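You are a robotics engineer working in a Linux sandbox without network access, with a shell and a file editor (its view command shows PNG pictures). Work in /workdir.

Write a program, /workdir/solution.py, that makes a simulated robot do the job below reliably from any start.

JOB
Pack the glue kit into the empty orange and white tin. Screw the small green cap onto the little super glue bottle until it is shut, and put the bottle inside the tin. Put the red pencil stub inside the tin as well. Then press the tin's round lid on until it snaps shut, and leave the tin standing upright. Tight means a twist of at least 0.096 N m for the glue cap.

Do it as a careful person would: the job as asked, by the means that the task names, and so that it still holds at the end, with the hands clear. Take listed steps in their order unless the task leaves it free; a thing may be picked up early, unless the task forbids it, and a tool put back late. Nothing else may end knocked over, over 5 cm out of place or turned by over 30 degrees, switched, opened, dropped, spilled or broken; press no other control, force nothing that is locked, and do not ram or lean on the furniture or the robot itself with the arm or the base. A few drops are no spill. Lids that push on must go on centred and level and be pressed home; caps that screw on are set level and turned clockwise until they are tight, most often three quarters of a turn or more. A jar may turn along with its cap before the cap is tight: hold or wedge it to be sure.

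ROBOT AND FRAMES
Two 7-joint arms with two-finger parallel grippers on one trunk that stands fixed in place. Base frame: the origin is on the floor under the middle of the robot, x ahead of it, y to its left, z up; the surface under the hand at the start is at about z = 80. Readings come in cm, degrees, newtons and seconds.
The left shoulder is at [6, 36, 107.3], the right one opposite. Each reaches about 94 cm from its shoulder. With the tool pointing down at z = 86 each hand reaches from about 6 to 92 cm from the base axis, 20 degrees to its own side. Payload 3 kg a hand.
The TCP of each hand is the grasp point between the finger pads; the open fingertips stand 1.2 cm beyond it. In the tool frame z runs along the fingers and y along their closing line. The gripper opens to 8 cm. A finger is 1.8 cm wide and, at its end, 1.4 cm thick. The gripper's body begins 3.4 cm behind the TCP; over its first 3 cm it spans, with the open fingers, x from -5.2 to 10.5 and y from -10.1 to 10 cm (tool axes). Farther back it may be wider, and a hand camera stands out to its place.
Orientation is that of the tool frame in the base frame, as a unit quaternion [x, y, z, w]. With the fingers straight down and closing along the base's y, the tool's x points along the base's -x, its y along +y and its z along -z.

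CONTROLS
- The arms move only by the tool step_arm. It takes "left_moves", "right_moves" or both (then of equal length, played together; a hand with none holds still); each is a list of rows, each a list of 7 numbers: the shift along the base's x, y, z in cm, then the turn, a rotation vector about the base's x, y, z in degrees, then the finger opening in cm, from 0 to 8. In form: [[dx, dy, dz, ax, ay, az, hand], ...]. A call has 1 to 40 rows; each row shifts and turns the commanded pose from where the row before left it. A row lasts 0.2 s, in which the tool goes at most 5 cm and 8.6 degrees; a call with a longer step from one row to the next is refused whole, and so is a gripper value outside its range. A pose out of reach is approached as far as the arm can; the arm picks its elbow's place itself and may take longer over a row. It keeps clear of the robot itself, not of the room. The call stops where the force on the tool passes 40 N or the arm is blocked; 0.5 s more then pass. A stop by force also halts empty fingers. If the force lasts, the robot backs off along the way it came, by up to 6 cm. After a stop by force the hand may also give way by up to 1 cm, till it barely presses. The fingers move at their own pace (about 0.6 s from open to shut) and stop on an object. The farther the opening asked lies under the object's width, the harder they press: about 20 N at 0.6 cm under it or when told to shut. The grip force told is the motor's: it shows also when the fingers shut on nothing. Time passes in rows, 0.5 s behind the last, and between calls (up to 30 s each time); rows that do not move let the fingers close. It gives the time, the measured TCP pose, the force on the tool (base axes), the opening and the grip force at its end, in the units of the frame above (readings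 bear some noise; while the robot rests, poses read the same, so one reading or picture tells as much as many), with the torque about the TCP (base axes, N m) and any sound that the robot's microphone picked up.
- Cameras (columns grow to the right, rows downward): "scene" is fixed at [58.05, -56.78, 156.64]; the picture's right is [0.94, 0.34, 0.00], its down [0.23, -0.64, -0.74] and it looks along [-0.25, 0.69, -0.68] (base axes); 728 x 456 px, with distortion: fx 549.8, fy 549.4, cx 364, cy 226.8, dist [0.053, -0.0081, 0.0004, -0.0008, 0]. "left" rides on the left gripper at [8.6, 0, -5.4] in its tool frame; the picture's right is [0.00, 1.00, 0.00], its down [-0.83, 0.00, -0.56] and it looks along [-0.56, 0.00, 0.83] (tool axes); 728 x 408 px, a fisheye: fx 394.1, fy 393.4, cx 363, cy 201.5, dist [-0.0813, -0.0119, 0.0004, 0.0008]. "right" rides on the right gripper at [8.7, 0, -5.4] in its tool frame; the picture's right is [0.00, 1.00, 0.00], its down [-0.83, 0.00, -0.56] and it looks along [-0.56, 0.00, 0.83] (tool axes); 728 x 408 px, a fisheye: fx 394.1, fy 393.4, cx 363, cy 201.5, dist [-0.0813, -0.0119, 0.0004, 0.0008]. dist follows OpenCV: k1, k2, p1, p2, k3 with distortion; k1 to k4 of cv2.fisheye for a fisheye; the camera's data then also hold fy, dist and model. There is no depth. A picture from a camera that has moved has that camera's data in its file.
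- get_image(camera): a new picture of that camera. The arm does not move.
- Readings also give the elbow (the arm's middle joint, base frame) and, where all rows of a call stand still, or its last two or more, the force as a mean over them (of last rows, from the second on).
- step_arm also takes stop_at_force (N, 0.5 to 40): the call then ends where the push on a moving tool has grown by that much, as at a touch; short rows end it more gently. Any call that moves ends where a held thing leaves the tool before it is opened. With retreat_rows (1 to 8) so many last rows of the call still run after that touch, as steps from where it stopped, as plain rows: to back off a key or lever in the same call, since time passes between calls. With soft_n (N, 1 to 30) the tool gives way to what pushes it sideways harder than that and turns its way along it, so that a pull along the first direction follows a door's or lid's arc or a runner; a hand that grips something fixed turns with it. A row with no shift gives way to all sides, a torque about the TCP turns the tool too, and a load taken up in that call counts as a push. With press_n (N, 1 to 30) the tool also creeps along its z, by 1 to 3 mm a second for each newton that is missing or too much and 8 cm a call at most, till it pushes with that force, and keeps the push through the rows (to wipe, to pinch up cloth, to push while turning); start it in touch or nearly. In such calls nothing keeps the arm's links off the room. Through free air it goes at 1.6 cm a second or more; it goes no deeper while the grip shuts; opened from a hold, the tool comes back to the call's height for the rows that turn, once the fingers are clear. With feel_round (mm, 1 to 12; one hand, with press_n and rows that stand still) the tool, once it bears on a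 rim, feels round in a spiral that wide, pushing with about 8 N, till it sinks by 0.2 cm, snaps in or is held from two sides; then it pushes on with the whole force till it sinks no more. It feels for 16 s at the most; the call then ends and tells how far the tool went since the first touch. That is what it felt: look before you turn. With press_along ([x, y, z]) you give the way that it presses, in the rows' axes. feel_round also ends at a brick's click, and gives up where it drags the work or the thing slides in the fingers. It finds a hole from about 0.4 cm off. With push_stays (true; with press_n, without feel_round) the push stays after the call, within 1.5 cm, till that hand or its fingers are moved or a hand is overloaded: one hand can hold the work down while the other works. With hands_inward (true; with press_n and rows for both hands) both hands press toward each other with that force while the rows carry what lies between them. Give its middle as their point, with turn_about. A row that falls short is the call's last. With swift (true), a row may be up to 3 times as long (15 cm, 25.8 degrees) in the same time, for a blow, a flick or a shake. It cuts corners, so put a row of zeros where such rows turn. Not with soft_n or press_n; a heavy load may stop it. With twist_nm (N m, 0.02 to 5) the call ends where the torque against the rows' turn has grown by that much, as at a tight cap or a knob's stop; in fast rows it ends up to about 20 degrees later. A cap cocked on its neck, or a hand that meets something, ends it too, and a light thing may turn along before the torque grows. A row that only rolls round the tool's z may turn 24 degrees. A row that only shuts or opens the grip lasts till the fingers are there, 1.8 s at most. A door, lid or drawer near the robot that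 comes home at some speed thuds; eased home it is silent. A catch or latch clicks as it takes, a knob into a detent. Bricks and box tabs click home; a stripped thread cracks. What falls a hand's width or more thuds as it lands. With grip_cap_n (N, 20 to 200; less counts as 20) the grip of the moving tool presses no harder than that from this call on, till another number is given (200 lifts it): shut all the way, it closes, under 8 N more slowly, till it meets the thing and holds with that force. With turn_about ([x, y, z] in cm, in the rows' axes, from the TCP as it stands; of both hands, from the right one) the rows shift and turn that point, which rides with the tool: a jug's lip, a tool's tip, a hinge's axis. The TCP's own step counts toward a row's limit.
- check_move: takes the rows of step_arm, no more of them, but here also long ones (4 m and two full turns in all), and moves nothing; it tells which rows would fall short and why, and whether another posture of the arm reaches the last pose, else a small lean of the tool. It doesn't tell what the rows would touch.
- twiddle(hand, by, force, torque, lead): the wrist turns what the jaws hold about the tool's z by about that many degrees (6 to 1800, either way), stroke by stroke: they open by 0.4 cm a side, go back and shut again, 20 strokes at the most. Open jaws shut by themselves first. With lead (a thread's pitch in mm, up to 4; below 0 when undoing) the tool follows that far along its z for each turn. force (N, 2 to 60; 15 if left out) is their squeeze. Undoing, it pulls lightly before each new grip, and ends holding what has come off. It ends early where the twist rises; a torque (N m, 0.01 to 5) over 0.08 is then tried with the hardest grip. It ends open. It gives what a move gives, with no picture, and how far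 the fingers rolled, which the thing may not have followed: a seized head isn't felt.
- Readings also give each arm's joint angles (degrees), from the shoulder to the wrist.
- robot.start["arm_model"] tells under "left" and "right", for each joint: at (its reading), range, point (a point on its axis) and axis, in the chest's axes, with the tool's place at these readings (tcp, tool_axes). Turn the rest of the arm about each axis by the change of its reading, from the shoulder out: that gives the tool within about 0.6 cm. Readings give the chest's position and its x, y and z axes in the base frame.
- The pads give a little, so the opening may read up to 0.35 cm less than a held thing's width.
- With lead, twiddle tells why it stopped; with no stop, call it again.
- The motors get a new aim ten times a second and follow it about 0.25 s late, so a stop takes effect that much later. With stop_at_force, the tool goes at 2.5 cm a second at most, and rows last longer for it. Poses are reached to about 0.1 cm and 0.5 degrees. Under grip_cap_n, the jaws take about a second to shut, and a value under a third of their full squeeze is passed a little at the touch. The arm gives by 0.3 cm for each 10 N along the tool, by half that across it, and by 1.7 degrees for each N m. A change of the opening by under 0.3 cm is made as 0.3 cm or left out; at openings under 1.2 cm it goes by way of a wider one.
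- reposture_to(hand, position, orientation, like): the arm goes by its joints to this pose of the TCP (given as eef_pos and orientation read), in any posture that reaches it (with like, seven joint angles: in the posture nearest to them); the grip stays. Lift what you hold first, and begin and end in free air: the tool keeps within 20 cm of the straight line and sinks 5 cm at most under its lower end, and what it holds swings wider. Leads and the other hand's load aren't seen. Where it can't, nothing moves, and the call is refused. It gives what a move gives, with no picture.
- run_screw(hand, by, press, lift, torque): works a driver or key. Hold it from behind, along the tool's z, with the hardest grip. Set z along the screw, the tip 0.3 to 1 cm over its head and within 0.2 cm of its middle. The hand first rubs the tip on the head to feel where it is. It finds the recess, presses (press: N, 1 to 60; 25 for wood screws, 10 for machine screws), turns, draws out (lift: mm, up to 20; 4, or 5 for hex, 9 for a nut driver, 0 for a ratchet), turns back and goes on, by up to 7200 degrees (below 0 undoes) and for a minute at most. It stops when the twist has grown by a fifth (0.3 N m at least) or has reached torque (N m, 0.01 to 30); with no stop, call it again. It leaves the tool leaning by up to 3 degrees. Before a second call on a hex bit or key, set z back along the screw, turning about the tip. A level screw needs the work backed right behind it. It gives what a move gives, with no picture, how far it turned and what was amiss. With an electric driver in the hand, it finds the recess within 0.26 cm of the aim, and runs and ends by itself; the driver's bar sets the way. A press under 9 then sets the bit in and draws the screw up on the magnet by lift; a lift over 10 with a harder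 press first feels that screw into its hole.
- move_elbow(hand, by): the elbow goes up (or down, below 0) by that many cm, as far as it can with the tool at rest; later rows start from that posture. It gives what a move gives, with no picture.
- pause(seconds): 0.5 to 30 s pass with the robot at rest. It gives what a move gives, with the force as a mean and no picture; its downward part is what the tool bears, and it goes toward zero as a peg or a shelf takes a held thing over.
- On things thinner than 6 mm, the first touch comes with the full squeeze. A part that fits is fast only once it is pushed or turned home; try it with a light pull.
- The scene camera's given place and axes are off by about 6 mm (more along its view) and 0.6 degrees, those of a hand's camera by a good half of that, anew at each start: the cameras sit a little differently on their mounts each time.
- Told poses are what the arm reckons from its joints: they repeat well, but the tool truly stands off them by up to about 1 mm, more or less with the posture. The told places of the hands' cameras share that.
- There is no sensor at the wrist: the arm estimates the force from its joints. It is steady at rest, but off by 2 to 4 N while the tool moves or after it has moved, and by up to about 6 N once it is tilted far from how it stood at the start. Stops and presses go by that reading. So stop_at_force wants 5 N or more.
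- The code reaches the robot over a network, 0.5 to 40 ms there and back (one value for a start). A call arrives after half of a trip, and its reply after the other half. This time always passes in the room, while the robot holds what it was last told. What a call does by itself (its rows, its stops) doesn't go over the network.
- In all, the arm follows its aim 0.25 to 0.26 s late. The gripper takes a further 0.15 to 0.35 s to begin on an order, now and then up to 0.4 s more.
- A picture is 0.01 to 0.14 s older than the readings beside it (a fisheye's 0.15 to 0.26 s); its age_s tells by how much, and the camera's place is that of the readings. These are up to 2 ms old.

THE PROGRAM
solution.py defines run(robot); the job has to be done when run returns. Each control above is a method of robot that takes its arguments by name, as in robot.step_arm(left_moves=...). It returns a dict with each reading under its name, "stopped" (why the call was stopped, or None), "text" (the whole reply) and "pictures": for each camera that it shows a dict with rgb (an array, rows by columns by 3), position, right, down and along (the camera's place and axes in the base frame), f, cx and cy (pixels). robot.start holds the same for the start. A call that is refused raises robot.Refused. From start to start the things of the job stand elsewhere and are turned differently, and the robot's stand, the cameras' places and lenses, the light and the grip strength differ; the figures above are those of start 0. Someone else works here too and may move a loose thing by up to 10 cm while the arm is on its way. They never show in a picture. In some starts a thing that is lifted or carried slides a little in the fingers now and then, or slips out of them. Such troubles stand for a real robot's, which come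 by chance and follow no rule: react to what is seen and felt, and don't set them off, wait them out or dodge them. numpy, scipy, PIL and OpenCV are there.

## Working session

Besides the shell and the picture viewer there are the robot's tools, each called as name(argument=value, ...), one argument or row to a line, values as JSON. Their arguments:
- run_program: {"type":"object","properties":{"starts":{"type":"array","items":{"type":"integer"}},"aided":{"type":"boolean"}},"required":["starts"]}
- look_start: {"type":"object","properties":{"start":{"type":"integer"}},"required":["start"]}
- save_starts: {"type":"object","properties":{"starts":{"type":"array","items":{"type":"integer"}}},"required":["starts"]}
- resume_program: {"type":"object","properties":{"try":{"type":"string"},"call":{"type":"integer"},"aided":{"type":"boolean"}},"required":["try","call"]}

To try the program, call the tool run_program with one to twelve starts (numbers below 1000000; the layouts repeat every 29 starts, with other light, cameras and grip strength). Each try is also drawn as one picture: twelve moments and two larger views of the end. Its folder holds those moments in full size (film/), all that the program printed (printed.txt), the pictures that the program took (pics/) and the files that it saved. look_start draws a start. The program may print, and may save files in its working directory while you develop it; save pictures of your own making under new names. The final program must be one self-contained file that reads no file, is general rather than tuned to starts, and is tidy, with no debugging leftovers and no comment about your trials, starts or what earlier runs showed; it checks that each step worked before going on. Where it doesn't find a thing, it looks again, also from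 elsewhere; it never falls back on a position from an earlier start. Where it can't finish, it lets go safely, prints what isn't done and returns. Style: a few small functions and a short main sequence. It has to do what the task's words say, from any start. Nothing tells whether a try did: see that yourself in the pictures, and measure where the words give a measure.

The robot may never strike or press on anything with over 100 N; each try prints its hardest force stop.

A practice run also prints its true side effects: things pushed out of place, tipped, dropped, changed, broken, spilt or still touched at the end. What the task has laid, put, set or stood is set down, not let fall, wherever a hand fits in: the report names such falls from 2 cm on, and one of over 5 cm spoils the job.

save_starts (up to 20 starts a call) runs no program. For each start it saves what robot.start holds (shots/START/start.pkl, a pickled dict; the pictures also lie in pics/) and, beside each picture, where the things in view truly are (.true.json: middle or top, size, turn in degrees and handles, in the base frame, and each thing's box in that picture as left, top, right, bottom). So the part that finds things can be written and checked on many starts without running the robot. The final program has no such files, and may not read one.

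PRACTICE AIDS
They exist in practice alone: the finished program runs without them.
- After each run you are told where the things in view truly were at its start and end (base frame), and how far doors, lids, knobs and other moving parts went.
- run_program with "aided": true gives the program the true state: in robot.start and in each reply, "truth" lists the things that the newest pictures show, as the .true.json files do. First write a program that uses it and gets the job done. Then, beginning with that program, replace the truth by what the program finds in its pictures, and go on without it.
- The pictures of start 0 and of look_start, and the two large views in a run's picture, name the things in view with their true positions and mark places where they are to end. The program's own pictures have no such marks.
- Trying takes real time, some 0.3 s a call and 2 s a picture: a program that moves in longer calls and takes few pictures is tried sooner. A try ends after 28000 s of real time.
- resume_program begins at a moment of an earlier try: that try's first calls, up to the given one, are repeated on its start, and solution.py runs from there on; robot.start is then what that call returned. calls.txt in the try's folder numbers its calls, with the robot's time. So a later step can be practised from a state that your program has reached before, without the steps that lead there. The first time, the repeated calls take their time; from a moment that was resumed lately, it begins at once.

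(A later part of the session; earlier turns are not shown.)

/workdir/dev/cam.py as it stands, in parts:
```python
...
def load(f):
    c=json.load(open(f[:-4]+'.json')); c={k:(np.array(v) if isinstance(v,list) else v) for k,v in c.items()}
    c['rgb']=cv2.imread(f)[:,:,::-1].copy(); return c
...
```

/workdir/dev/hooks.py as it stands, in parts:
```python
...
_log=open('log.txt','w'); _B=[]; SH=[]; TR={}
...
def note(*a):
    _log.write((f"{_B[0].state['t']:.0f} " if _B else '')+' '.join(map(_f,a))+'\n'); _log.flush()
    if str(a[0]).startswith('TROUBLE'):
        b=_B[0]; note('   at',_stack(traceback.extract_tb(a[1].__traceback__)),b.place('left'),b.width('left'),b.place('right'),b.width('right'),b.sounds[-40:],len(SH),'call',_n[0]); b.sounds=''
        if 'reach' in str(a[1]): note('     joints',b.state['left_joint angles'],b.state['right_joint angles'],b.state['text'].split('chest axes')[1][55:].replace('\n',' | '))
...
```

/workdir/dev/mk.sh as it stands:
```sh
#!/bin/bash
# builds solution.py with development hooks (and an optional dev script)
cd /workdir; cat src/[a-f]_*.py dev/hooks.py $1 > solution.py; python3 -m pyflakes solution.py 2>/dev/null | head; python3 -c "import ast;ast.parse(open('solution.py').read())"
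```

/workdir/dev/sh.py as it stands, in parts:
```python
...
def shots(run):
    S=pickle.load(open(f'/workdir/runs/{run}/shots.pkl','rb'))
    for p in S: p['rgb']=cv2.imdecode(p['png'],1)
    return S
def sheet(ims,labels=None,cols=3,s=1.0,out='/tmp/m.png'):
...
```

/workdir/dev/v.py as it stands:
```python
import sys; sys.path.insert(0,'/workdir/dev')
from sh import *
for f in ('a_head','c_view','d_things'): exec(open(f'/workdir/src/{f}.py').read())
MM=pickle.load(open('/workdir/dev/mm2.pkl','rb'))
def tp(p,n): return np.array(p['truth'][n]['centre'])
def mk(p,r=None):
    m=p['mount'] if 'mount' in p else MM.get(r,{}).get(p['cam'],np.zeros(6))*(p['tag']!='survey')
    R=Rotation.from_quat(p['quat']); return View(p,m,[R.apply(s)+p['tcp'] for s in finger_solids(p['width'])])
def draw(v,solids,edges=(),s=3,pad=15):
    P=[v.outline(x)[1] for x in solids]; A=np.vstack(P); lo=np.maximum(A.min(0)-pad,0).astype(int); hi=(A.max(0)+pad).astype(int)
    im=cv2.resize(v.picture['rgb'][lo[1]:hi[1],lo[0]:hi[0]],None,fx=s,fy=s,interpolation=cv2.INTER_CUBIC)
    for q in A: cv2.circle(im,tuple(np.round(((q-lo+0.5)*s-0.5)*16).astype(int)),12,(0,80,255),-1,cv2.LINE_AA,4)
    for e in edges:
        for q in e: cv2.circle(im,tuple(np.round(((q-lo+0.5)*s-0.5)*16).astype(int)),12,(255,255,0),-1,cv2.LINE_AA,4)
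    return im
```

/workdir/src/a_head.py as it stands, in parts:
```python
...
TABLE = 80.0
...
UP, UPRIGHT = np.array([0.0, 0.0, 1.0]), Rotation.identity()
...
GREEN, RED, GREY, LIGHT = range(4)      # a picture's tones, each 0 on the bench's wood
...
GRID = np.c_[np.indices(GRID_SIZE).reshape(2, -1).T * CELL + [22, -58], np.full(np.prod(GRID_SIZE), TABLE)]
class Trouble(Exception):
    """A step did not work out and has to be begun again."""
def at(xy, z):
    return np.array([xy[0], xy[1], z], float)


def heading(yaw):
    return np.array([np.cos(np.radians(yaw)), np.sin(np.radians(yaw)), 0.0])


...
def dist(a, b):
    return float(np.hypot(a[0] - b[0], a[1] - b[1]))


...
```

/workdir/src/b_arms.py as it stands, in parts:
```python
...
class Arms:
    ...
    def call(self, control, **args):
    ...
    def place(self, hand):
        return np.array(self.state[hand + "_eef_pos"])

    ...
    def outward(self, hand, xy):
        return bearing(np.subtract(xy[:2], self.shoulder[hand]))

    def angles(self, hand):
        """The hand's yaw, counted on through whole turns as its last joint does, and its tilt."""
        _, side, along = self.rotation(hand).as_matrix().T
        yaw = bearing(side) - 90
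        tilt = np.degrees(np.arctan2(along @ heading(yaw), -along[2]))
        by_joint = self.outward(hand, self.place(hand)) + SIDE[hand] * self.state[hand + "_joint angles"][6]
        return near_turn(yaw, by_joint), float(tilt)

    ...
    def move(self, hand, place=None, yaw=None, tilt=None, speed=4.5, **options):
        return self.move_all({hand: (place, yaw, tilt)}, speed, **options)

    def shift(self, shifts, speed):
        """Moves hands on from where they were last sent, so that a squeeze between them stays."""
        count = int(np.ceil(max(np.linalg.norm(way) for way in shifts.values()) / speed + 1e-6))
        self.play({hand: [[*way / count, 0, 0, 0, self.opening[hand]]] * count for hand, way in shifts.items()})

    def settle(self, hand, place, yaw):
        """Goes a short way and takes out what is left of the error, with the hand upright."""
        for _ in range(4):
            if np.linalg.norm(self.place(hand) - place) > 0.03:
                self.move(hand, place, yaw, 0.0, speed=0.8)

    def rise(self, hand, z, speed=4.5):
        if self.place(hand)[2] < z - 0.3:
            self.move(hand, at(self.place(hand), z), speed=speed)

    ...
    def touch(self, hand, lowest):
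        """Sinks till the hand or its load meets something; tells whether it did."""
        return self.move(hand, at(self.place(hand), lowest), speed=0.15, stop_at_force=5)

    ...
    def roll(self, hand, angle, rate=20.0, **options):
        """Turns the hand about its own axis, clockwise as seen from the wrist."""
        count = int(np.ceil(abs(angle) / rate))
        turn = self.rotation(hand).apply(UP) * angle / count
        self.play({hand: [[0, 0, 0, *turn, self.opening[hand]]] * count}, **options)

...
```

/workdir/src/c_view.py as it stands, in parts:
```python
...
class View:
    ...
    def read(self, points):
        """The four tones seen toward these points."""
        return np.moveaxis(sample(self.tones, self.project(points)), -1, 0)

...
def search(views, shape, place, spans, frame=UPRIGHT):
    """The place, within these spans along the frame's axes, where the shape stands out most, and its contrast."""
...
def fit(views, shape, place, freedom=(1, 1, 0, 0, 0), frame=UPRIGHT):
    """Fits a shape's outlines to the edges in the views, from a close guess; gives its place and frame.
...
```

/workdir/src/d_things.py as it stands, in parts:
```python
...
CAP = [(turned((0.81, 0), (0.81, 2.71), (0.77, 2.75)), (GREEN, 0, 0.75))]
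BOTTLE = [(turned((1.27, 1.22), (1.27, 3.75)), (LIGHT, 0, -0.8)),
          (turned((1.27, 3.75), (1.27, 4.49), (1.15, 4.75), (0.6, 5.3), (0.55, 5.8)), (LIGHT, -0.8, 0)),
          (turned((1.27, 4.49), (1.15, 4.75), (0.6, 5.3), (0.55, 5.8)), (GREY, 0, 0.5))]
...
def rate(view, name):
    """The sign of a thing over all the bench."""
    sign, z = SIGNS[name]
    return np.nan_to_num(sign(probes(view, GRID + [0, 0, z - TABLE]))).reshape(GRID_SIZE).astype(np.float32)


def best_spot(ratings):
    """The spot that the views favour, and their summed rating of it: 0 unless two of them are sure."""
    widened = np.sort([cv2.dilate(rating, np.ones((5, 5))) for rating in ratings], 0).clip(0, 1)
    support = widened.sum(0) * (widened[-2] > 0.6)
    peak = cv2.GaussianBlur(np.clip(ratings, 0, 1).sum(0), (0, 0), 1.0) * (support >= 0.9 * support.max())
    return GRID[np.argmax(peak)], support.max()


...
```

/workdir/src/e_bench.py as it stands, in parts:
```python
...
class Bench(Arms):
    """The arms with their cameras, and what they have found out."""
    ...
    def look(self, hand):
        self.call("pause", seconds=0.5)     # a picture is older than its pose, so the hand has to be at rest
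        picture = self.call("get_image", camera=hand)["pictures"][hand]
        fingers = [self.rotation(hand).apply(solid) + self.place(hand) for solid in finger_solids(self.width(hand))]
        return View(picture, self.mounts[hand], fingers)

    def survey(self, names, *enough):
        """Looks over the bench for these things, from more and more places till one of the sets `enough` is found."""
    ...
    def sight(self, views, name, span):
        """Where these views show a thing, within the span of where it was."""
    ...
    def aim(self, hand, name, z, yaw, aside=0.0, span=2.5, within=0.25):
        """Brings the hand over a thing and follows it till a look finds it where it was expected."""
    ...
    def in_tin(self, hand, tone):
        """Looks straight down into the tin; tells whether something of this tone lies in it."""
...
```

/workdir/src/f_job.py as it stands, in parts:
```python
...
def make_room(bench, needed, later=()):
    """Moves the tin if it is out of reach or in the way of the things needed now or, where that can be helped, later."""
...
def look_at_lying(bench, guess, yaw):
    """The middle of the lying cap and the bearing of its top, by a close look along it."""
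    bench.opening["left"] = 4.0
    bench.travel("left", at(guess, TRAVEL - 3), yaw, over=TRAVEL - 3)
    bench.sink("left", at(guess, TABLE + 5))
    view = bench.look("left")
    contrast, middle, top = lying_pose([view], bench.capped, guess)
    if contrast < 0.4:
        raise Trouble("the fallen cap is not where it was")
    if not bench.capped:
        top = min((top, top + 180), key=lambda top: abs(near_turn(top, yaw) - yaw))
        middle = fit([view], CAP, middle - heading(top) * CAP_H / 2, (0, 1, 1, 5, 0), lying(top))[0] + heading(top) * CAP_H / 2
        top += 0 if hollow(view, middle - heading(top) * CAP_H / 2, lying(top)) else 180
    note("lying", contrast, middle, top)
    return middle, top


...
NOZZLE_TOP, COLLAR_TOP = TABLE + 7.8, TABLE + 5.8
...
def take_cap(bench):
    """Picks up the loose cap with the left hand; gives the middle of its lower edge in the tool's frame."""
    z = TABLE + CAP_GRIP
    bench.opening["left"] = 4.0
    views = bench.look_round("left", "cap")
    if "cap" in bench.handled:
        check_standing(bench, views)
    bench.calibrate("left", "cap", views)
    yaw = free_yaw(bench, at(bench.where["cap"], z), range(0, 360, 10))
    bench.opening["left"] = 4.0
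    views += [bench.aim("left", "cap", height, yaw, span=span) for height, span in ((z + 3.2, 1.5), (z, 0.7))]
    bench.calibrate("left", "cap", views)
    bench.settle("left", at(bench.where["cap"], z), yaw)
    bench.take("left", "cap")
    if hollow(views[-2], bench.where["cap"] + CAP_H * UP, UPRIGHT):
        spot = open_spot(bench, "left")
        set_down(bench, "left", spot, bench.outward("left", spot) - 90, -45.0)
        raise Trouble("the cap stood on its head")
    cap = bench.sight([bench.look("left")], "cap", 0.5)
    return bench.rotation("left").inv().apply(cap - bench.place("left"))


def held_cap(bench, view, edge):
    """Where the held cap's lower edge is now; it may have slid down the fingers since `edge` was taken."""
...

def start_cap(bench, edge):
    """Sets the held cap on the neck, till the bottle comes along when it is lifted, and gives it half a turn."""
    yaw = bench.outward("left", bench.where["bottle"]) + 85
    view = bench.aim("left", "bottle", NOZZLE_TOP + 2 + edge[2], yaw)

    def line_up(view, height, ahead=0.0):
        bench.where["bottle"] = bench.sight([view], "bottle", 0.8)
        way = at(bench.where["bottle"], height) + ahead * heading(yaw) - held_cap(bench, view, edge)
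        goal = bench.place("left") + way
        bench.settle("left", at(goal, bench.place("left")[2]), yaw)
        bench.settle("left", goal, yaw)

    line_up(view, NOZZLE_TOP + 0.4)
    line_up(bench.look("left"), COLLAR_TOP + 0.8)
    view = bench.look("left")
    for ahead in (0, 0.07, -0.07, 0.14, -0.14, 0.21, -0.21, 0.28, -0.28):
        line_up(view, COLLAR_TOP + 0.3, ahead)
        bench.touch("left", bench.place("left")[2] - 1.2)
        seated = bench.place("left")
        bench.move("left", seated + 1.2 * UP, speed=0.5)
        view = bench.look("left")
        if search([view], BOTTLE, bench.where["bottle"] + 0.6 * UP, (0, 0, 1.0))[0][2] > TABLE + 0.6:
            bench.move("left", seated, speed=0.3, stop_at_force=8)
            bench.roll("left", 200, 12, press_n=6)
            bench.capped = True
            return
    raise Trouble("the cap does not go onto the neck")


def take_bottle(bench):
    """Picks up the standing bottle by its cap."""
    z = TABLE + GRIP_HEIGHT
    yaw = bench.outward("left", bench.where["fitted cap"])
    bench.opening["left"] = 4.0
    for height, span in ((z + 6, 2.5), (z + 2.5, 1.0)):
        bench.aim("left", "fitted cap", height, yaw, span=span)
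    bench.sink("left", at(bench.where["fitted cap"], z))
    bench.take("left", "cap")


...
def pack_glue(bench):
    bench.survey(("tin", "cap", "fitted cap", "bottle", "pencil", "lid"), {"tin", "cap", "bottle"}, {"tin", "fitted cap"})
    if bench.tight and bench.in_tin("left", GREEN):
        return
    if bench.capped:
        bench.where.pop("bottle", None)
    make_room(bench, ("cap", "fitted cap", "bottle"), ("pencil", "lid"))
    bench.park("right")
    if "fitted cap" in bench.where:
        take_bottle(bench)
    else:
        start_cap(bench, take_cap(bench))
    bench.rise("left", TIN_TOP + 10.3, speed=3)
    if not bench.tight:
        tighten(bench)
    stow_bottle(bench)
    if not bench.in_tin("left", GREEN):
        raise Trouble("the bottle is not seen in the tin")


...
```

```bash
cd /workdir; cat runs/030_start59/log.txt | cut -c1-200; echo; cat runs/030_start60/log.txt | cut -c1-200
```

```text
12 survey 4 call 10 lid [48, -24] 0.6
32 calib right [0.4, -0.03, -0.06, 0.12, -0.07, 0.09] err [0.0, 0.03, 0.0]
52 survey 11 call 31 tin [57, 12] 0.6; cap [52, 25] 0.2; bottle [40, 17] 0.2; pencil [32, -8] 1.3; lid [48, -23] 0.2
70 calib left [0.06, 0.1, -0.18, -0.19, -0.06, 0.17] err [0.01, -0.02, 0.0]
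86 calib left [0.02, 0.09, -0.1, -0.23, -0.15, 0.13] err [-0.0, -0.02, 0.0]
91 take left cap 1.60 29.70 call 59
99 TROUBLE DROPPED cap
99    at pack_glue>start_cap>aim>travel>move>move_all>_play [40.43, 16.87, 97.0] 0.00 [40.01, -47.93, 113.99] 8.00 heard: thud, thud 17 call 64
118 survey 21 call 77 tin [57, 12] 0.6; fitted cap [56, 28] 2.0; bottle [40, 17] 0.2; pencil [32, -7] 0.5; lid [48, -23] 0.2
140 take left tin 0.43 29.80 call 89
148 tin moved [58.0, 9.2, 80.0] [58.11, 9.14, 80.0] err [0.01, 0.04, 0.0]
155 TROUBLE the fitted cap is not where it was
155    at pack_glue>take_bottle>aim>sight [55.65, 27.61, 93.64] 4.02 [39.98, -47.98, 114.02] 8.00  25 call 101
172 survey 29 call 113 tin [58, 9] 0.3; cap [57, 27] 0.6; bottle [40, 17] 0.2; pencil [32, -8] 0.9; lid [48, -23] 0.2
190 standing 0.5183181 lying 0.9376728 [57.67, 27.17, 80.8] 20
198 lying 0.8786964 [57.64, 27.09, 80.8] 200
202 take left cap 1.52 30.20 call 129
223 lying 0.928473 [55.19, 42.64, 80.8] 280
230 take left cap 1.60 30.20 call 143
242 TROUBLE the cap had fallen over
242    at pack_glue>take_cap>check_standing [55.29, 42.0, 90.96] 3.98 [40.03, -47.93, 114.04] 8.00  34 call 148
259 survey 38 call 160 tin [58, 9] 0.3; cap [55, 42] 0.2; bottle [40, 17] 0.2; pencil [32, -7] 0.5; lid [48, -23] 0.2
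276 standing 0.8991509 lying 0.45936155 [55.59, 41.46, 80.8] 20
276 calib left [0.08, 0.1, -0.16, -0.19, 0.01, -0.04] err [-0.01, -0.03, 0.0]
293 calib left [0.07, 0.12, -0.08, -0.31, -0.01, -0.05] err [-0.02, -0.03, 0.0]
298 take left cap 1.60 30.10 call 188
299 TROUBLE the cap is not where it was
299    at pack_glue>take_cap>sight [55.35, 41.64, 82.26] 1.60 [40.04, -48.04, 113.97] 8.00  44 call 190
329 survey 48 call 208 tin [58, 9] 0.3; cap [44, 32] 0.0; bottle [40, 17] 0.2; pencil [32, -7] 0.1; lid [48, -23] 0.2
347 standing 0.9225294 lying 0.4474649 [44.52, 31.26, 80.8] 10
347 calib left [0.06, 0.06, -0.22, -0.04, -0.08, 0.08] err [0.01, -0.06, 0.0]
365 calib left [0.05, 0.11, -0.11, -0.25, -0.07, 0.07] err [-0.01, -0.06, 0.0]
370 take left cap 1.56 29.70 call 236
380   held [0.03, -0.02, 2.27] off [0.21, -0.03] err [0.01, -0.05, 0.03]
386   held [0.02, 0.0, 2.24] off [-0.0, 0.0] err [-0.01, -0.03, 0.01]
389   held [0.05, -0.03, 2.26] off [0.01, -0.03] err [0.03, -0.08, -0.02]
396   touch left True [40.53, 17.06, 87.99]
398   held [0.05, 0.01, 2.26] off [-0.01, 0.1] err [-0.06, 0.01, -0.01]
405   touch left True [40.65, 17.01, 88.03]
407   held [0.04, 0.03, 2.27] off [-0.08, -0.08] err [0.02, -0.01, -0.04]
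414   touch left True [40.55, 16.93, 88.04]
416   held [0.03, -0.03, 2.27] off [0.07, -0.04] err [0.01, 0.0, -0.04]
424   touch left True [40.55, 17.05, 88.02]
427   held [0.02, -0.03, 2.22] off [-0.05, 0.02] err [-0.05, -0.04, 0.05]
434   touch left True [40.47, 16.86, 88.05]
437   held [0.03, 0.01, 2.26] off [0.17, -0.01] err [0.03, -0.06, 0.0]
445   touch left True [40.68, 17.06, 88.05]
447   held [-0.0, 0.01, 2.28] off [-0.17, -0.02] err [0.04, 0.05, 0.07]
454   touch left True [40.44, 16.81, 88.04]
456   held [0.01, -0.01, 2.25] off [0.3, 0.02] err [-0.05, 0.04, -0.03]
464   touch left True [40.78, 17.13, 88.06]
466   held [0.03, -0.01, 2.27] off [-0.34, -0.02] err [0.03, -0.04, -0.04]
474   touch left True [40.43, 16.74, 88.05]
476 TROUBLE the cap does not go onto the neck
476    at pack_glue>start_cap [40.4, 16.73, 89.27] 1.60 [40.02, -48.05, 113.98] 8.00  66 call 360
506 survey 70 call 378 tin [58, 9] 0.3; cap [58, 36] 0.1; bottle [40, 17] 0.2; pencil [32, -8] 1.7; lid [48, -23] 0.2
523 standing 0.91291237 lying 0.44887266 [58.18, 35.42, 80.8] 20
523 calib left [0.07, 0.07, -0.17, -0.1, -0.05, 0.1] err [0.0, -0.03, 0.0]
540 calib left [0.07, 0.11, -0.09, -0.24, -0.02, 0.1] err [-0.0, -0.03, 0.0]
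544 take left cap 1.56 29.40 call 406
545 TROUBLE the cap is not where it was
545    at pack_glue>take_cap>sight [58.01, 35.7, 82.29] 1.56 [39.94, -48.04, 114.02] 8.00  76 call 408
580 survey 80 call 426 tin [58, 9] 0.3; cap [45, 43] 0.5; bottle [40, 17] 0.2; pencil [32, -8] 0.9; lid [48, -23] 0.2
597 standing 0.91065377 lying 0.46006075 [45.31, 43.03, 80.8] 30
597 calib left [0.07, 0.11, -0.17, -0.19, -0.04, 0.14] err [-0.01, 0.02, 0.0]
614 calib left [0.02, 0.09, -0.08, -0.19, -0.17, 0.13] err [-0.02, 0.02, 0.0]
617 take left cap 1.56 30.20 call 452
618 TROUBLE the cap is not where it was
618    at pack_glue>take_cap>sight [45.08, 43.22, 82.3] 1.56 [39.98, -47.98, 113.94] 8.00  86 call 454
634 end

14 survey 4 call 10 lid [53, -28] 0.4
31 calib right [0.15, -0.1, 0.32, -0.03, 0.03, -0.07] err [-0.09, -0.05, 0.0]
51 survey 11 call 31 tin [54, 8] 0.5; fitted cap [56, 20] 1.4; bottle [69, 33] 0.7; pencil [43, -1] 0.3; lid [53, -28] 0.4
72 take left tin 0.27 27.00 call 43
79 tin moved [60.4, 2.0, 80.0] [60.7, 2.28, 80.0] err [0.2, 0.18, 0.0]
85 TROUBLE the fitted cap is not where it was
85    at pack_glue>take_bottle>aim>sight [55.62, 19.96, 93.62] 3.94 [40.05, -47.96, 114.02] 8.00  15 call 55
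105 survey 19 call 67 tin [60, 2] 1.0; cap [57, 20] 0.4; bottle [69, 33] 0.7; pencil [43, -1] 0.3; lid [53, -28] 0.4
127 calib left [-0.11, 0.25, 0.11, -0.06, -0.17, 0.18] err [0.0, 0.01, 0.0]
143 calib left [-0.24, 0.26, 0.19, -0.13, -0.49, 0.14] err [-0.01, 0.01, 0.0]
147 take left cap 1.56 26.60 call 95
154 TROUBLE DROPPED cap
154    at pack_glue>start_cap>aim>travel>move>move_all>_play [65.31, 28.66, 96.95] 0.00 [39.99, -48.02, 114.02] 8.00 heard: thud 25 call 100
172 survey 29 call 113 tin [60, 2] 0.1; cap [64, 28] 0.1; bottle [69, 33] 0.7; pencil [44, -1] 0.6; lid [53, -28] 0.2
190 standing 0.9276635 lying 0.4697158 [64.67, 27.33, 80.8] 10
190 calib left [-0.1, 0.21, 0.14, -0.01, -0.12, 0.0] err [0.03, 0.0, 0.0]
208 calib left [-0.18, 0.27, 0.18, -0.19, -0.34, -0.01] err [0.03, 0.01, 0.0]
213 take left cap 1.60 26.60 call 141
224   held [0.07, 0.03, 2.27] off [0.11, 0.08] err [-0.06, -0.06, 0.04]
230   held [0.08, 0.03, 2.24] off [0.04, -0.05] err [-0.01, 0.01, 0.02]
234   held [0.08, 0.02, 2.28] off [-0.12, 0.06] err [-0.08, -0.01, -0.02]
242   touch left True [69.59, 33.46, 87.82]
255 TROUBLE DROPPED capped
255    at pack_glue>tighten>move_all>_play [64.53, 29.54, 101.83] 0.00 [46.73, -23.59, 110.57] 6.98 heard: thud 40 call 185
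284 survey 46 call 203 tin [60, 2] 0.5; cap [63, 19] 0.3; bottle [63, 18] 3.5; pencil [45, -2] 1.5; lid [53, -28] 0.4
303 standing 0.36181536 lying 0.6800476 [63.48, 18.84, 81.3] 260
314 lying 0.4139794 [63.49, 18.89, 81.3] 260
319 take left cap 1.52 27.70 call 219
339 TROUBLE the fallen cap is not where it was
339    at pack_glue>take_cap>check_standing>stand_up>look_at_lying [50.45, 30.39, 84.97] 4.02 [39.94, -48.03, 113.95] 8.00  51 call 230
359 survey 55 call 242 tin [60, 2] 0.5; cap [49, 30] 0.2; bottle [49, 29] 4.8; pencil [44, -1] 0.3; lid [53, -28] 0.4
376 standing 0.36680868 lying 0.741968 [49.24, 30.54, 81.3] 260
387 TROUBLE the fallen cap is not where it was
387    at pack_glue>take_cap>check_standing>stand_up>look_at_lying [49.24, 30.56, 84.91] 4.02 [40.02, -48.04, 114.0] 8.00  59 call 256
407 survey 63 call 268 tin [60, 2] 0.5; cap [49, 30] 0.2; bottle [49, 29] 4.3; pencil [44, -1] 0.3; lid [53, -28] 0.4
424 standing 0.36089852 lying 0.74110794 [49.22, 30.53, 81.3] 260
435 TROUBLE the fallen cap is not where it was
435    at pack_glue>take_cap>check_standing>stand_up>look_at_lying [49.23, 30.58, 84.93] 4.02 [40.04, -48.0, 113.92] 8.00  67 call 282
453 survey 71 call 294 tin [60, 2] 0.1; cap [49, 30] 0.2; bottle [49, 29] 4.3; pencil [44, -1] 0.3; lid [53, -28] 0.4
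471 standing 0.37080178 lying 0.7403578 [49.21, 30.55, 81.3] 260
482 TROUBLE the fallen cap is not where it was
482    at pack_glue>take_cap>check_standing>stand_up>look_at_lying [49.21, 30.49, 84.89] 4.02 [40.01, -47.97, 114.01] 8.00  75 call 308
488 end
```

```bash
cd /workdir/dev && python3 - <<'E'
from v import *
S=shots('030_start59'); T=shots('030_start60')
for i in range(53,66):
    p=S[i]; print(i,p['tag'],np.round(p['tcp'],2),p['truth']['cap']['centre'],p['truth']['cap']['tilt'],p['truth']['cap']['yaw'],p['truth']['bottle']['centre'],p['truth']['bottle']['tilt'],p['truth']['bottle']['yaw'],np.round(Rotation.from_quat(p['quat']).apply(UP)*57.3,1)[:2])
ims=[S[i]['rgb'][120:408,230:500] for i in (16,43,53,75,55,56,57,58)]+[T[i]['rgb'][120:408,230:500] for i in (49,50)]
sheet(ims,[16,43,53,75,55,56,57,58,49,50],5,1.2)
for i in (16,43,53,75):
    v=mk(S[i]); print(search([v],CAP,at(S[i]['truth']['cap']['centre'],80),(.5,.5,0)))
E
```

```text
53 pack_glue/take_cap [44.38 31.52 82.26] [44.4, 31.6, 81.4] 1 71.0 [40.5, 17.0, 83.9] 0 144.0 [ 0.1 -0. ]
54 start_cap/aim [40.42 16.79 92.1 ] [40.4, 16.8, 91.2] 1 177.0 [40.5, 17.0, 83.9] 0 144.0 [0. 0.]
55 pack_glue/start_cap [40.51 16.99 90.45] [40.5, 17.0, 89.6] 1 177.0 [40.5, 17.0, 83.9] 0 144.0 [0. 0.]
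56 pack_glue/start_cap [40.53 16.98 88.84] [40.5, 17.0, 88.0] 1 177.0 [40.5, 17.0, 83.9] 0 144.0 [0. 0.]
57 pack_glue/start_cap [40.49 17.03 89.15] [40.5, 17.0, 88.3] 1 178.0 [40.5, 17.0, 83.9] 0 144.0 [-0.4  0.2]
58 pack_glue/start_cap [40.67 17.01 89.23] [40.6, 17.0, 88.4] 1 178.0 [40.5, 17.0, 83.9] 0 144.0 [-0.1 -0.1]
59 pack_glue/start_cap [40.51 16.95 89.23] [40.5, 16.9, 88.4] 1 177.0 [40.5, 17.0, 83.9] 0 144.0 [-0.  -0.2]
60 pack_glue/start_cap [40.55 17.1  89.17] [40.6, 17.1, 88.3] 1 178.0 [40.5, 17.0, 83.9] 0 144.0 [-0.1 -0.2]
61 pack_glue/start_cap [40.46 16.86 89.26] [40.4, 16.9, 88.4] 1 177.0 [40.5, 17.0, 83.9] 0 144.0 [-0.  -0.2]
62 pack_glue/start_cap [40.65 17.15 89.25] [40.6, 17.1, 88.4] 1 178.0 [40.5, 17.0, 83.9] 0 144.0 [-0.  -0.2]
63 pack_glue/start_cap [40.36 16.75 89.22] [40.4, 16.7, 88.4] 1 177.0 [40.5, 17.0, 83.9] 0 144.0 [-0.2  0. ]
64 pack_glue/start_cap [40.75 17.17 89.23] [40.7, 17.2, 88.4] 1 178.0 [40.5, 17.0, 83.9] 0 144.0 [-0.2  0.6]
65 pack_glue/start_cap [40.4  16.73 89.27] [40.4, 16.7, 88.4] 1 177.0 [40.5, 17.0, 83.9] 0 144.0 [ 0.  -0.3]
(array([51.9875, 25.0125, 80.    ]), np.float32(0.4361664))
(array([55.3       , 41.57916667, 80.        ]), np.float32(0.30215856))
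(array([44.4125    , 31.52083333, 80.        ]), np.float32(0.42489576))
(array([58.00833333, 35.725     , 80.        ]), np.float32(0.36934304))
```

View /tmp/m.png

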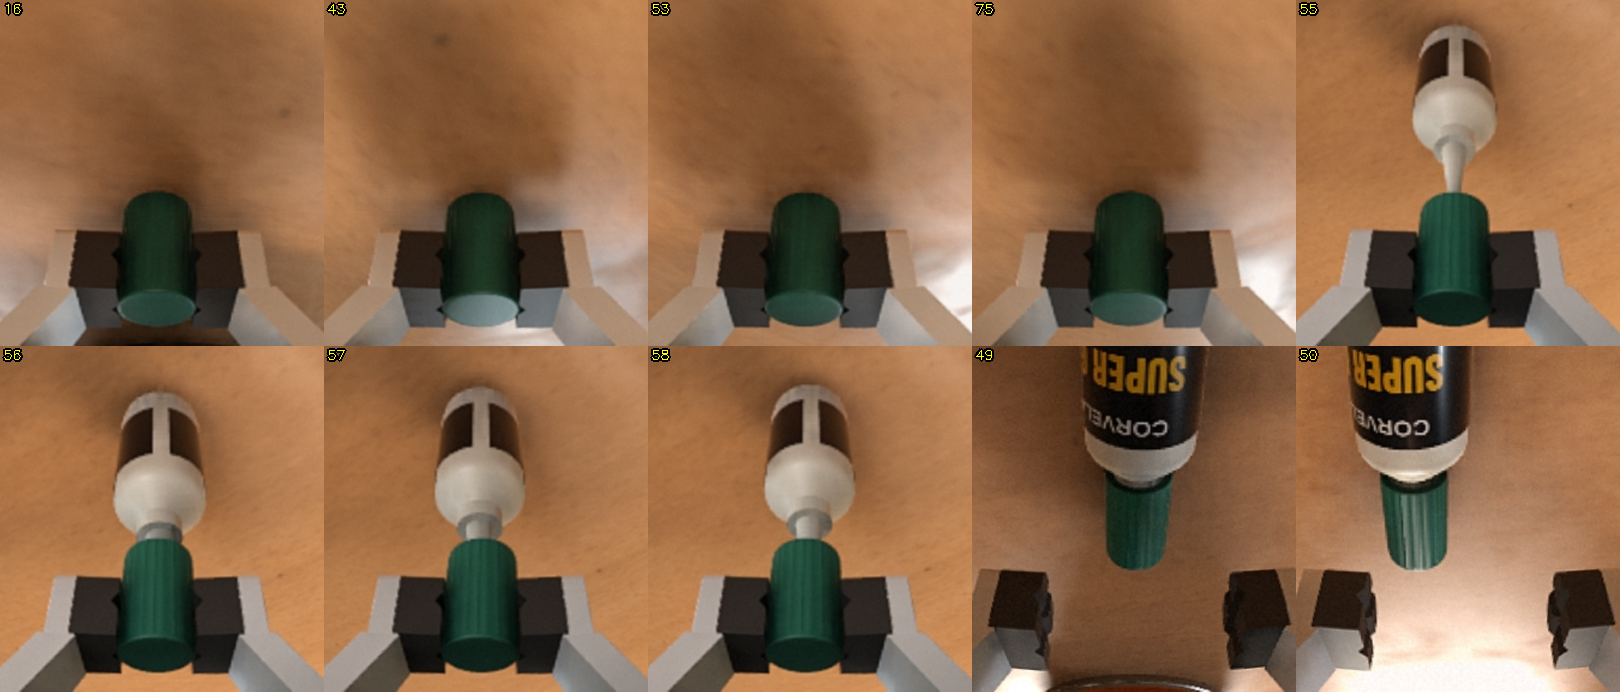

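```bash
cd /workdir && grep -l feel_round dev/*.py; grep -h -B1 -A3 feel_round dev/e*.py | head -30; grep -n -i -E "feel|drag" runs/00*/log.txt runs/01*/log.txt | cut -c1-250 | head; sed -n 244,268p runs/030_start59/calls.txt | tr '\n' ';'
```

```text
dev/e2.py
        a.touch(h,87.8); shoot(a,h,'touch'); log('off',off,'touch',a.place(h)); tr(a,'cap'); tr(a,'bottle')
        r=a.call('step_arm',left_moves=[[0,0,0,0,0,0,0]]*3,press_n=8,feel_round=fr); log(r['stopped'],[l for l in r['text'].splitlines() if not l.startswith(('left_','right_','chest','t:'))])
        shoot(a,h,'felt'); log(a.place(h),a.state['left_force']); tr(a,'cap'); tr(a,'bottle'); log('')
    finally: dump()
runs/014_start0/log.txt:6:drag 17.20 r [48.06, -23.9, 81.56] ypr [-0.3, -0.2, 0.1] F [0.5, 3.1, 7.5] T [-0.07, 0.2, 0.04] w 0.00 15.40
runs/014_start0/log.txt:8:drag 19.70 r [53.97, -23.99, 81.58] ypr [-0.3, 0.0, 0.0] F [-3.2, -1.8, 6.7] T [0.04, -0.05, 0.13] w 0.00 15.80
244 379.1 s step_arm;245 380.2 s pause;246 380.2 s get_image;247 381.2 s step_arm;248 382.0 s step_arm;249 382.7 s step_arm;250 383.5 s step_arm;251 384.4 s step_arm;252 385.2 s step_arm;253 386.2 s pause;254 386.2 s get_image;255 387.6 s step_arm;256 388.4 s step_arm;257 389.4 s pause;258 389.4 s get_image;259 390.4 s step_arm;260 391.1 s step_arm;261 391.9 s step_arm;262 392.6 s step_arm;263 393.4 s step_arm;264 394.1 s step_arm;265 395.6 s step_arm;266 396.8 s step_arm;267 397.8 s pause;268 397.8 s get_image;
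```

```bash
cd /workdir && cat > dev/e13.py <<'E'

def dev_run(robot):
    b=Bench(robot); b.opening={'left':0,'right':8}; b.load['left']='cap'; h='left'
    yaw=b.angles(h)[0]; b.rise(h,92); P=np.array([44,22,92.]); b.move(h,P); rng=np.random.default_rng(0)
    def e(T): return np.round((b.place(h)-T)*10,1).tolist()
    for k in range(5):
        T=P+[*rng.uniform(-.15,.15,2),0]; b.move(h,P+1.2*UP,speed=.5); out=[]
        for _ in range(4): b.move(h,T+0.5*UP,yaw,0.,speed=.8); out.append(e(T+.5*UP))
        b.call('pause',seconds=1); out.append(('pause',e(T+.5*UP)))
        b.move(h,at(b.place(h),T[2]),speed=.15,stop_at_force=5); _log.write(f'A {out} -> {e(T)}\n')
    for k in range(5):
        T=P+[*rng.uniform(-.15,.15,2),0]; b.move(h,P+1.2*UP,speed=.5); out=[]
        for z in (.75,.6,.45,.3,.15,0): b.move(h,T+z*UP,yaw,0.,speed=.8); out.append(e(T+z*UP))
        _log.write(f'B {out}\n')
    for k in range(5):
        T=P+[*rng.uniform(-.15,.15,2),0]; b.move(h,P+1.2*UP,speed=.5); out=[]
        b.move(h,T+0.75*UP,yaw,0.,speed=.8)
        for z in (.6,.45,.3,.15,0):
            d=(T-b.place(h))*[.6,.6,0]-.15*UP; b.shift({h:d},1.); out.append(e(T+z*UP))
        _log.write(f'C {out}\n')
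    out=[]
    for k in range(10): b.shift({h:-.1*UP},1.); out.append(e(T)[:2])
    _log.write(f'D {out}\n'); out=[]
    for k in range(6): b.call('pause',seconds=.5); out.append(e(T)[:2])
    _log.write(f'rest {out}\n'); out=[]
    for k in range(6): b.shift({h:0*UP},1.); out.append(e(T)[:2])
    _log.write(f'zero rows {out}\n')
E
dev/mk.sh dev/e13.py
```

```text
(no output)
```

resume_program(
  try="runs/030_start59",
  call=258,
  aided=true,
)

```text
start 59: the program ran to its end; ended at 501 s after 129 calls; force stops 0; side effects: super glue/cap is still touched; picture: runs/031_start59/film.png
truly, at the start (base frame, cm): super glue bottle middle [40.5, 17.0, 83.9], turned 144.0 degrees; wood varnish tin middle [56.8, 13.0, 85.8], turned 94.0 degrees; pencil stub middle [32.0, -6.7, 80.4], turned 90.0 degrees; glue cap middle [52.0, 25.0, 81.4], turned -90.0 degrees; sanding block middle [62.5, -12.0, 81.5], turned -82.0 degrees; lid middle [48.0, -23.0, 80.2], turned -90.0 degrees; pine spacer block middle [76.5, 40.0, 80.9], turned -10.0 degrees; torn glue card middle [65.6, -29.7, 80.0], turned -15.0 degrees; bar clamp screw handle middle [76.4, -2.9, 81.3], turned to 0.0 degrees (shut -432.0, open 4032.0); clamping batten middle [84.5, 40.0, 80.9], turned -84.0 degrees; bar clamp pad middle [80.6, -13.6, 81.3], slid to 0.0 (shut -0.3, open 2.8)
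truly, at the end (base frame, cm): super glue bottle middle [40.5, 17.0, 83.9], turned 144.0 degrees; wood varnish tin middle [58.1, 9.1, 85.8], turned 94.0 degrees; pencil stub middle [32.0, -6.7, 80.4], turned 90.0 degrees; glue cap middle [44.0, 22.1, 90.1], turned 177.0 degrees; pine spacer block middle [76.5, 40.0, 80.9], turned -10.0 degrees; sanding block middle [62.5, -12.0, 81.5], turned -82.0 degrees; bar clamp screw handle middle [76.4, -2.9, 81.3], turned to 0.0 degrees (shut -432.0, open 4032.0); maple test piece middle [64.0, -58.5, 80.9], turned -86.0 degrees; lid middle [48.0, -23.0, 80.2], turned -90.0 degrees
truly, parts that move: bar clamp screw handle turns from -432 (shut) to 4032 (open) degrees: 0 at the start, 0 to 0 on the way, 0 at the end; bar clamp pad slides from -3 (shut) to 28 (open) mm: 0 at the start, 0 to 0 on the way, 0 at the end; bar clamp clutch lever turns from 0 (shut) to 14 (open) degrees: -0 at the start, -0 to -0 on the way, -0 at the end; bar clamp jaw slides from 30 (shut) to 325 (open) mm: 122.5 at the start, 122.5 to 122.5 on the way, 122.5 at the end; caliper slider slides from 0 (shut) to 150 (open) mm: 0 at the start, 0 to 0 on the way, 0 at the end
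```

```bash
cd /workdir; cat runs/031_start59/log.txt
```

```text
A [[-0.5, 0.4, 0.0], [0.5, -0.4, -0.3], [-0.1, 0.3, -0.1], [-0.1, 0.3, -0.1], ('pause', [-0.1, 0.2, -0.1])] -> [-0.2, 0.1, 0.1]
A [[-0.0, 0.5, -0.5], [-0.2, 0.4, 0.6], [0.4, -1.0, -0.2], [0.1, 0.4, -0.3], ('pause', [0.1, 0.4, -0.3])] -> [-0.1, 0.3, 0.0]
A [[-0.2, 0.1, -0.1], [-0.1, -0.0, 0.0], [0.1, -0.1, 0.1], [-0.0, -0.1, 0.1], ('pause', [-0.0, -0.1, 0.0])] -> [-0.2, -0.0, 0.3]
A [[0.3, -0.2, 0.5], [0.5, -0.1, -0.7], [-0.2, 0.5, 0.3], [-0.5, -0.6, 0.4], ('pause', [-0.6, -0.5, 0.3])] -> [-0.6, -0.5, -0.2]
A [[-0.0, 0.3, 0.1], [-0.2, -0.1, -0.1], [0.3, -0.0, 0.1], [0.3, -0.1, -0.1], ('pause', [0.3, -0.0, 0.0])] -> [0.5, 0.1, 0.7]
B [[-0.2, -0.6, 0.2], [0.2, 0.2, 0.5], [-0.3, -0.0, -0.6], [-0.1, -0.2, 0.0], [-0.2, -0.2, 0.3], [0.4, 0.9, -0.2]]
B [[-0.2, -0.1, 0.3], [0.2, 0.1, -0.1], [0.2, -0.0, 0.7], [0.1, 0.1, -0.1], [0.0, -0.1, -0.7], [-0.1, -0.1, 0.8]]
B [[0.2, -0.5, -0.4], [0.2, -0.6, 0.4], [-0.1, 0.8, 0.5], [0.1, -0.0, -0.5], [0.2, -0.0, -0.1], [0.2, 0.1, 0.6]]
B [[-0.1, -0.1, -0.3], [0.0, -0.1, 0.1], [-0.2, -0.3, 0.2], [0.0, -0.2, -0.4], [0.4, 0.6, 0.3], [0.1, -0.6, 0.2]]
B [[0.2, -0.5, -0.3], [0.6, 0.5, 0.2], [-0.9, 0.0, -0.6], [0.2, -0.5, 0.9], [0.4, 0.1, -0.4], [-0.3, 0.4, 0.1]]
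C [[0.0, 0.2, 0.0], [-0.2, 0.0, 0.2], [-0.3, -0.2, 0.2], [-0.1, -0.5, 0.1], [0.9, 0.5, 0.1]]
C [[-0.1, 0.6, 0.4], [0.1, 0.6, 0.3], [0.5, -0.0, 0.0], [0.6, 0.3, 0.8], [-0.2, -0.7, 0.1]]
C [[0.1, -0.2, -0.1], [0.1, -0.1, -0.1], [0.1, -0.2, -0.1], [0.1, -0.1, 0.4], [0.2, 0.0, -0.1]]
C [[-0.1, 0.2, 0.1], [-0.1, 0.1, -0.3], [-0.1, 0.3, 0.2], [0.1, 0.3, -0.5], [-0.1, 0.3, 0.1]]
C [[0.1, 0.5, -0.4], [-0.3, -0.4, -0.1], [-0.1, -0.6, -0.3], [0.3, 0.2, -0.3], [0.3, 0.0, 0.0]]
D [[0.2, 0.0], [0.0, 0.0], [-0.1, 0.1], [-0.1, 0.0], [0.0, -0.2], [-0.1, 0.0], [-0.2, 0.1], [-0.2, 0.1], [-0.4, 0.2], [-0.3, 0.3]]
rest [[-0.2, 0.3], [-0.2, 0.3], [-0.2, 0.3], [-0.2, 0.3], [-0.2, 0.3], [-0.2, 0.3]]
zero rows [[-0.2, 0.3], [-0.2, 0.3], [-0.2, 0.3], [-0.2, 0.3], [-0.2, 0.3], [-0.2, 0.3]]
501 end
```

```bash
cd /workdir && python3 - <<'E'
def rep(s,a,b,n=1):
    assert s.count(a)>=1,a
    return s.replace(a,b)
def between(s,a,b): return s[s.index(a):s.index(b)]
s=open('src/b_arms.py').read()
s=rep(s,between(s,'    def settle','    def rise'),'''    def settle(self, hand, place, yaw):
        """Goes a short way with the hand upright, and corrects till it stands exactly over the place."""
        self.move(hand, place, yaw, 0.0, speed=0.8)
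        for _ in range(10):
            if dist(self.place(hand), place) < 0.025:
                return
            self.shift({hand: 0.6 * (place - self.place(hand))}, 1.0)

''')
open('src/b_arms.py','w').write(s)
s=open('src/f_job.py').read()
s=rep(s,'''    cap = bench.sight([bench.look("left")], "cap", 0.5)
''','''    view = bench.look("left")
    cap = fit([view], CAP, search([view], CAP, bench.where["cap"], (0.5, 0.5, 0))[0])[0]
''')
s=rep(s,between(s,'def start_cap','def take_bottle'),'''def line_up(bench, view, edge, height, offset=(0, 0)):
    """Brings the held cap's lower edge to this height over the neck, or ahead and aside of it by the offset."""
    bench.where["bottle"] = bench.sight([view], "bottle", 0.8)
    yaw, place = bench.angles("left")[0], bench.place("left")
    way = at(bench.where["bottle"], height) - held_cap(bench, view, edge) + offset[0] * heading(yaw) + offset[1] * heading(yaw + 90)
    if np.hypot(*way[:2]) > 0.25:
        bench.move("left", place + at(way, 0), speed=0.8)
    bench.settle("left", place + way, yaw)
    note("  lined", offset, bench.place("left") - place - way)


def start_cap(bench, edge):
    """Sets the held cap on the neck, till the bottle comes along when it is lifted, and gives it half a turn."""
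    yaw = bench.outward("left", bench.where["bottle"]) + 85
    line_up(bench, bench.aim("left", "bottle", NOZZLE_TOP + 2 + edge[2], yaw), edge, NOZZLE_TOP + 0.4)
    line_up(bench, bench.look("left"), edge, COLLAR_TOP + 0.8)
    view = bench.look("left")
    offsets = [(0.04 * ahead, 0.06 * aside) for ahead in range(-6, 7) for aside in range(-2, 3) if (ahead + aside) % 2 == 0]
    for offset in sorted(offsets, key=lambda offset: np.hypot(offset[0], 1.4 * offset[1]))[:21]:
        line_up(bench, view, edge, COLLAR_TOP + 0.3, offset)
        bench.touch("left", bench.place("left")[2] - 1.2)
        seated = bench.place("left")
        bench.shift({"left": 1.2 * UP}, 0.5)
        view = bench.look("left")
        if search([view], BOTTLE, bench.where["bottle"] + 0.6 * UP, (0, 0, 1.0))[0][2] > TABLE + 0.6:
            bench.move("left", seated, speed=0.3, stop_at_force=8)
            bench.capped = True
            bench.roll("left", 200, 12, press_n=6)
            return
    raise Trouble("the cap does not go onto the neck")


''')
s=rep(s,"if contrast < 0.4:\n        raise Trouble(\"the fallen","if contrast < 0.25:\n        raise Trouble(\"the fallen")
s=rep(s,between(s,'''    bench.survey(("tin", "cap", "fitted cap"''','''    make_room(bench, ("cap", "fitted cap", "bottle")'''),'''    top = "fitted cap" if bench.capped else "bottle"
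    bench.survey(("tin", "cap", top, "pencil", "lid"), {"tin", "cap", "bottle"}, {"tin", "fitted cap"})
    if bench.tight and bench.in_tin("left", GREEN):
        return
''')
open('src/f_job.py','w').write(s)
E
cat > dev/e13.py <<'E'

def dev_run(robot):
    b=Bench(robot); b.opening={'left':0,'right':8}; b.load['left']='cap'; h='left'; b.mounts['left'][:]=[0.05, 0.11, -0.11, -0.25, -0.07, 0.07]
    b.where['bottle']=np.array([40.5,17,80]); b.rise(h,93); start_cap(b,np.array([0.03,0,2.27]))
E
dev/mk.sh dev/e13.py
```

```text
(no output)
```

resume_program(
  try="runs/030_start59",
  call=258,
  aided=true,
)

```text
start 59: the program ran to its end; ended at 424 s after 38 calls; force stops 0; side effects: super glue/cap is still touched; picture: runs/032_start59/film.png
truly, at the start (base frame, cm): super glue bottle middle [40.5, 17.0, 83.9], turned 144.0 degrees; wood varnish tin middle [56.8, 13.0, 85.8], turned 94.0 degrees; pencil stub middle [32.0, -6.7, 80.4], turned 90.0 degrees; glue cap middle [52.0, 25.0, 81.4], turned -90.0 degrees; sanding block middle [62.5, -12.0, 81.5], turned -82.0 degrees; lid middle [48.0, -23.0, 80.2], turned -90.0 degrees; pine spacer block middle [76.5, 40.0, 80.9], turned -10.0 degrees; torn glue card middle [65.6, -29.7, 80.0], turned -15.0 degrees; bar clamp screw handle middle [76.4, -2.9, 81.3], turned to 0.0 degrees (shut -432.0, open 4032.0); clamping batten middle [84.5, 40.0, 80.9], turned -84.0 degrees; bar clamp pad middle [80.6, -13.6, 81.3], slid to 0.0 (shut -0.3, open 2.8)
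truly, at the end (base frame, cm): super glue bottle middle [40.7, 17.0, 83.9], turned 104.0 degrees; wood varnish tin middle [58.1, 9.1, 85.8], turned 94.0 degrees; pencil stub middle [32.0, -6.7, 80.4], turned 90.0 degrees; glue cap middle [40.6, 17.0, 86.9], turned -23.0 degrees; sanding block middle [62.5, -12.0, 81.5], turned -82.0 degrees; lid middle [48.0, -23.0, 80.2], turned -90.0 degrees; bar clamp screw handle middle [76.4, -2.9, 81.3], turned to 0.0 degrees (shut -432.0, open 4032.0); maple test piece middle [64.0, -58.5, 80.9], turned -86.0 degrees; pine spacer block middle [76.5, 40.0, 80.9], turned -10.0 degrees
truly, parts that move: bar clamp screw handle turns from -432 (shut) to 4032 (open) degrees: 0 at the start, 0 to 0 on the way, 0 at the end; bar clamp pad slides from -3 (shut) to 28 (open) mm: 0 at the start, 0 to 0 on the way, 0 at the end
```

```bash
cd /workdir; cat runs/032_start59/log.txt
```

```text
394   held [0.03, 0.04, 2.26] off [0.01, 0.02] err [-0.02, 0.04, 0.04]
401   lined [0.0, 0.0] [-0.01, 0.01, -0.02]
402   held [0.03, 0.01, 2.28] off [0.0, -0.05] err [0.01, -0.05, -0.03]
411   lined [0.0, 0.0] [-0.03, -0.01, 0.05]
412   held [0.03, -0.01, 2.29] off [0.02, -0.05] err [0.0, 0.04, -0.06]
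414   lined [0.0, 0.0] [0.01, 0.01, -0.07]
416   touch left True [40.54, 16.98, 87.81]
424 end
```

```bash
cd /workdir && python3 - <<'E'
s=open('src/d_things.py').read()
s=s.replace('''"""The spot that the views favour, and their summed rating of it: 0 unless two of them are sure."""''','''"""The spot that the views favour, and how well they agree on it: 0 unless two of them are sure."""''')
s=s.replace('''    return GRID[np.argmax(peak)], support.max()''','''    return GRID[np.argmax(peak)], peak.max() * (support.max() > 0)''')
open('src/d_things.py','w').write(s)
E
cd dev; cat > t20.py <<'E'
from v import *
for r in ('024_start0','024_start33','030_start59','030_start60'):
    S=shots(r); groups=[];cur=[]
    for i,p in enumerate(S):
        if p['tag']=='pack_glue/survey': cur.append(p)
        elif cur: groups.append(cur);cur=[]
    for g in groups[:5]:
        V=[mk(p) for p in g[:4]]; t=g[3]['truth']['cap']
        print(r,t['centre'],t['tilt'],{n:round(float(best_spot([rate(v,n) for v in V])[1]),2) for n in ('cap','fitted cap')})
E
python3 t20.py
```

```text
024_start0 [52.0, 30.0, 81.4] 0 {'cap': 3.27, 'fitted cap': 1.17}
024_start0 [37.7, -27.6, 86.7] 0 {'cap': 0.83, 'fitted cap': 2.68}
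024_start0 [63.1, 8.0, 86.7] 0 {'cap': 1.81, 'fitted cap': 2.6}
024_start0 [38.7, -28.0, 86.7] 0 {'cap': 0.88, 'fitted cap': 2.6}
024_start0 [64.0, 5.6, 86.7] 0 {'cap': 1.75, 'fitted cap': 2.58}
024_start33 [52.0, 20.0, 81.4] 0 {'cap': 3.12, 'fitted cap': 1.14}
024_start33 [38.7, -22.0, 86.7] 0 {'cap': 0.98, 'fitted cap': 2.87}
024_start33 [71.2, 18.0, 86.7] 0 {'cap': 1.84, 'fitted cap': 3.38}
024_start33 [39.6, -22.4, 86.7] 0 {'cap': 1.01, 'fitted cap': 2.82}
024_start33 [71.1, 18.3, 86.7] 0 {'cap': 1.85, 'fitted cap': 3.47}
030_start59 [52.0, 25.0, 81.4] 0 {'cap': 3.03, 'fitted cap': 0.74}
030_start59 [57.6, 27.2, 80.8] 90 {'cap': 1.78, 'fitted cap': 0.79}
030_start59 [57.6, 27.2, 80.8] 90 {'cap': 2.58, 'fitted cap': 0.81}
030_start59 [55.4, 41.7, 81.4] 0 {'cap': 2.9, 'fitted cap': 0.86}
030_start59 [44.4, 31.6, 81.4] 0 {'cap': 2.74, 'fitted cap': 0.72}
030_start60 [57.0, 20.0, 81.4] 0 {'cap': 1.57, 'fitted cap': 0.8}
030_start60 [57.0, 20.0, 81.4] 0 {'cap': 3.26, 'fitted cap': 1.22}
030_start60 [64.5, 27.6, 81.4] 0 {'cap': 3.38, 'fitted cap': 1.18}
030_start60 [63.5, 18.9, 81.3] 90 {'cap': 3.45, 'fitted cap': 1.08}
030_start60 [49.3, 30.6, 81.3] 90 {'cap': 3.47, 'fitted cap': 1.07}
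```

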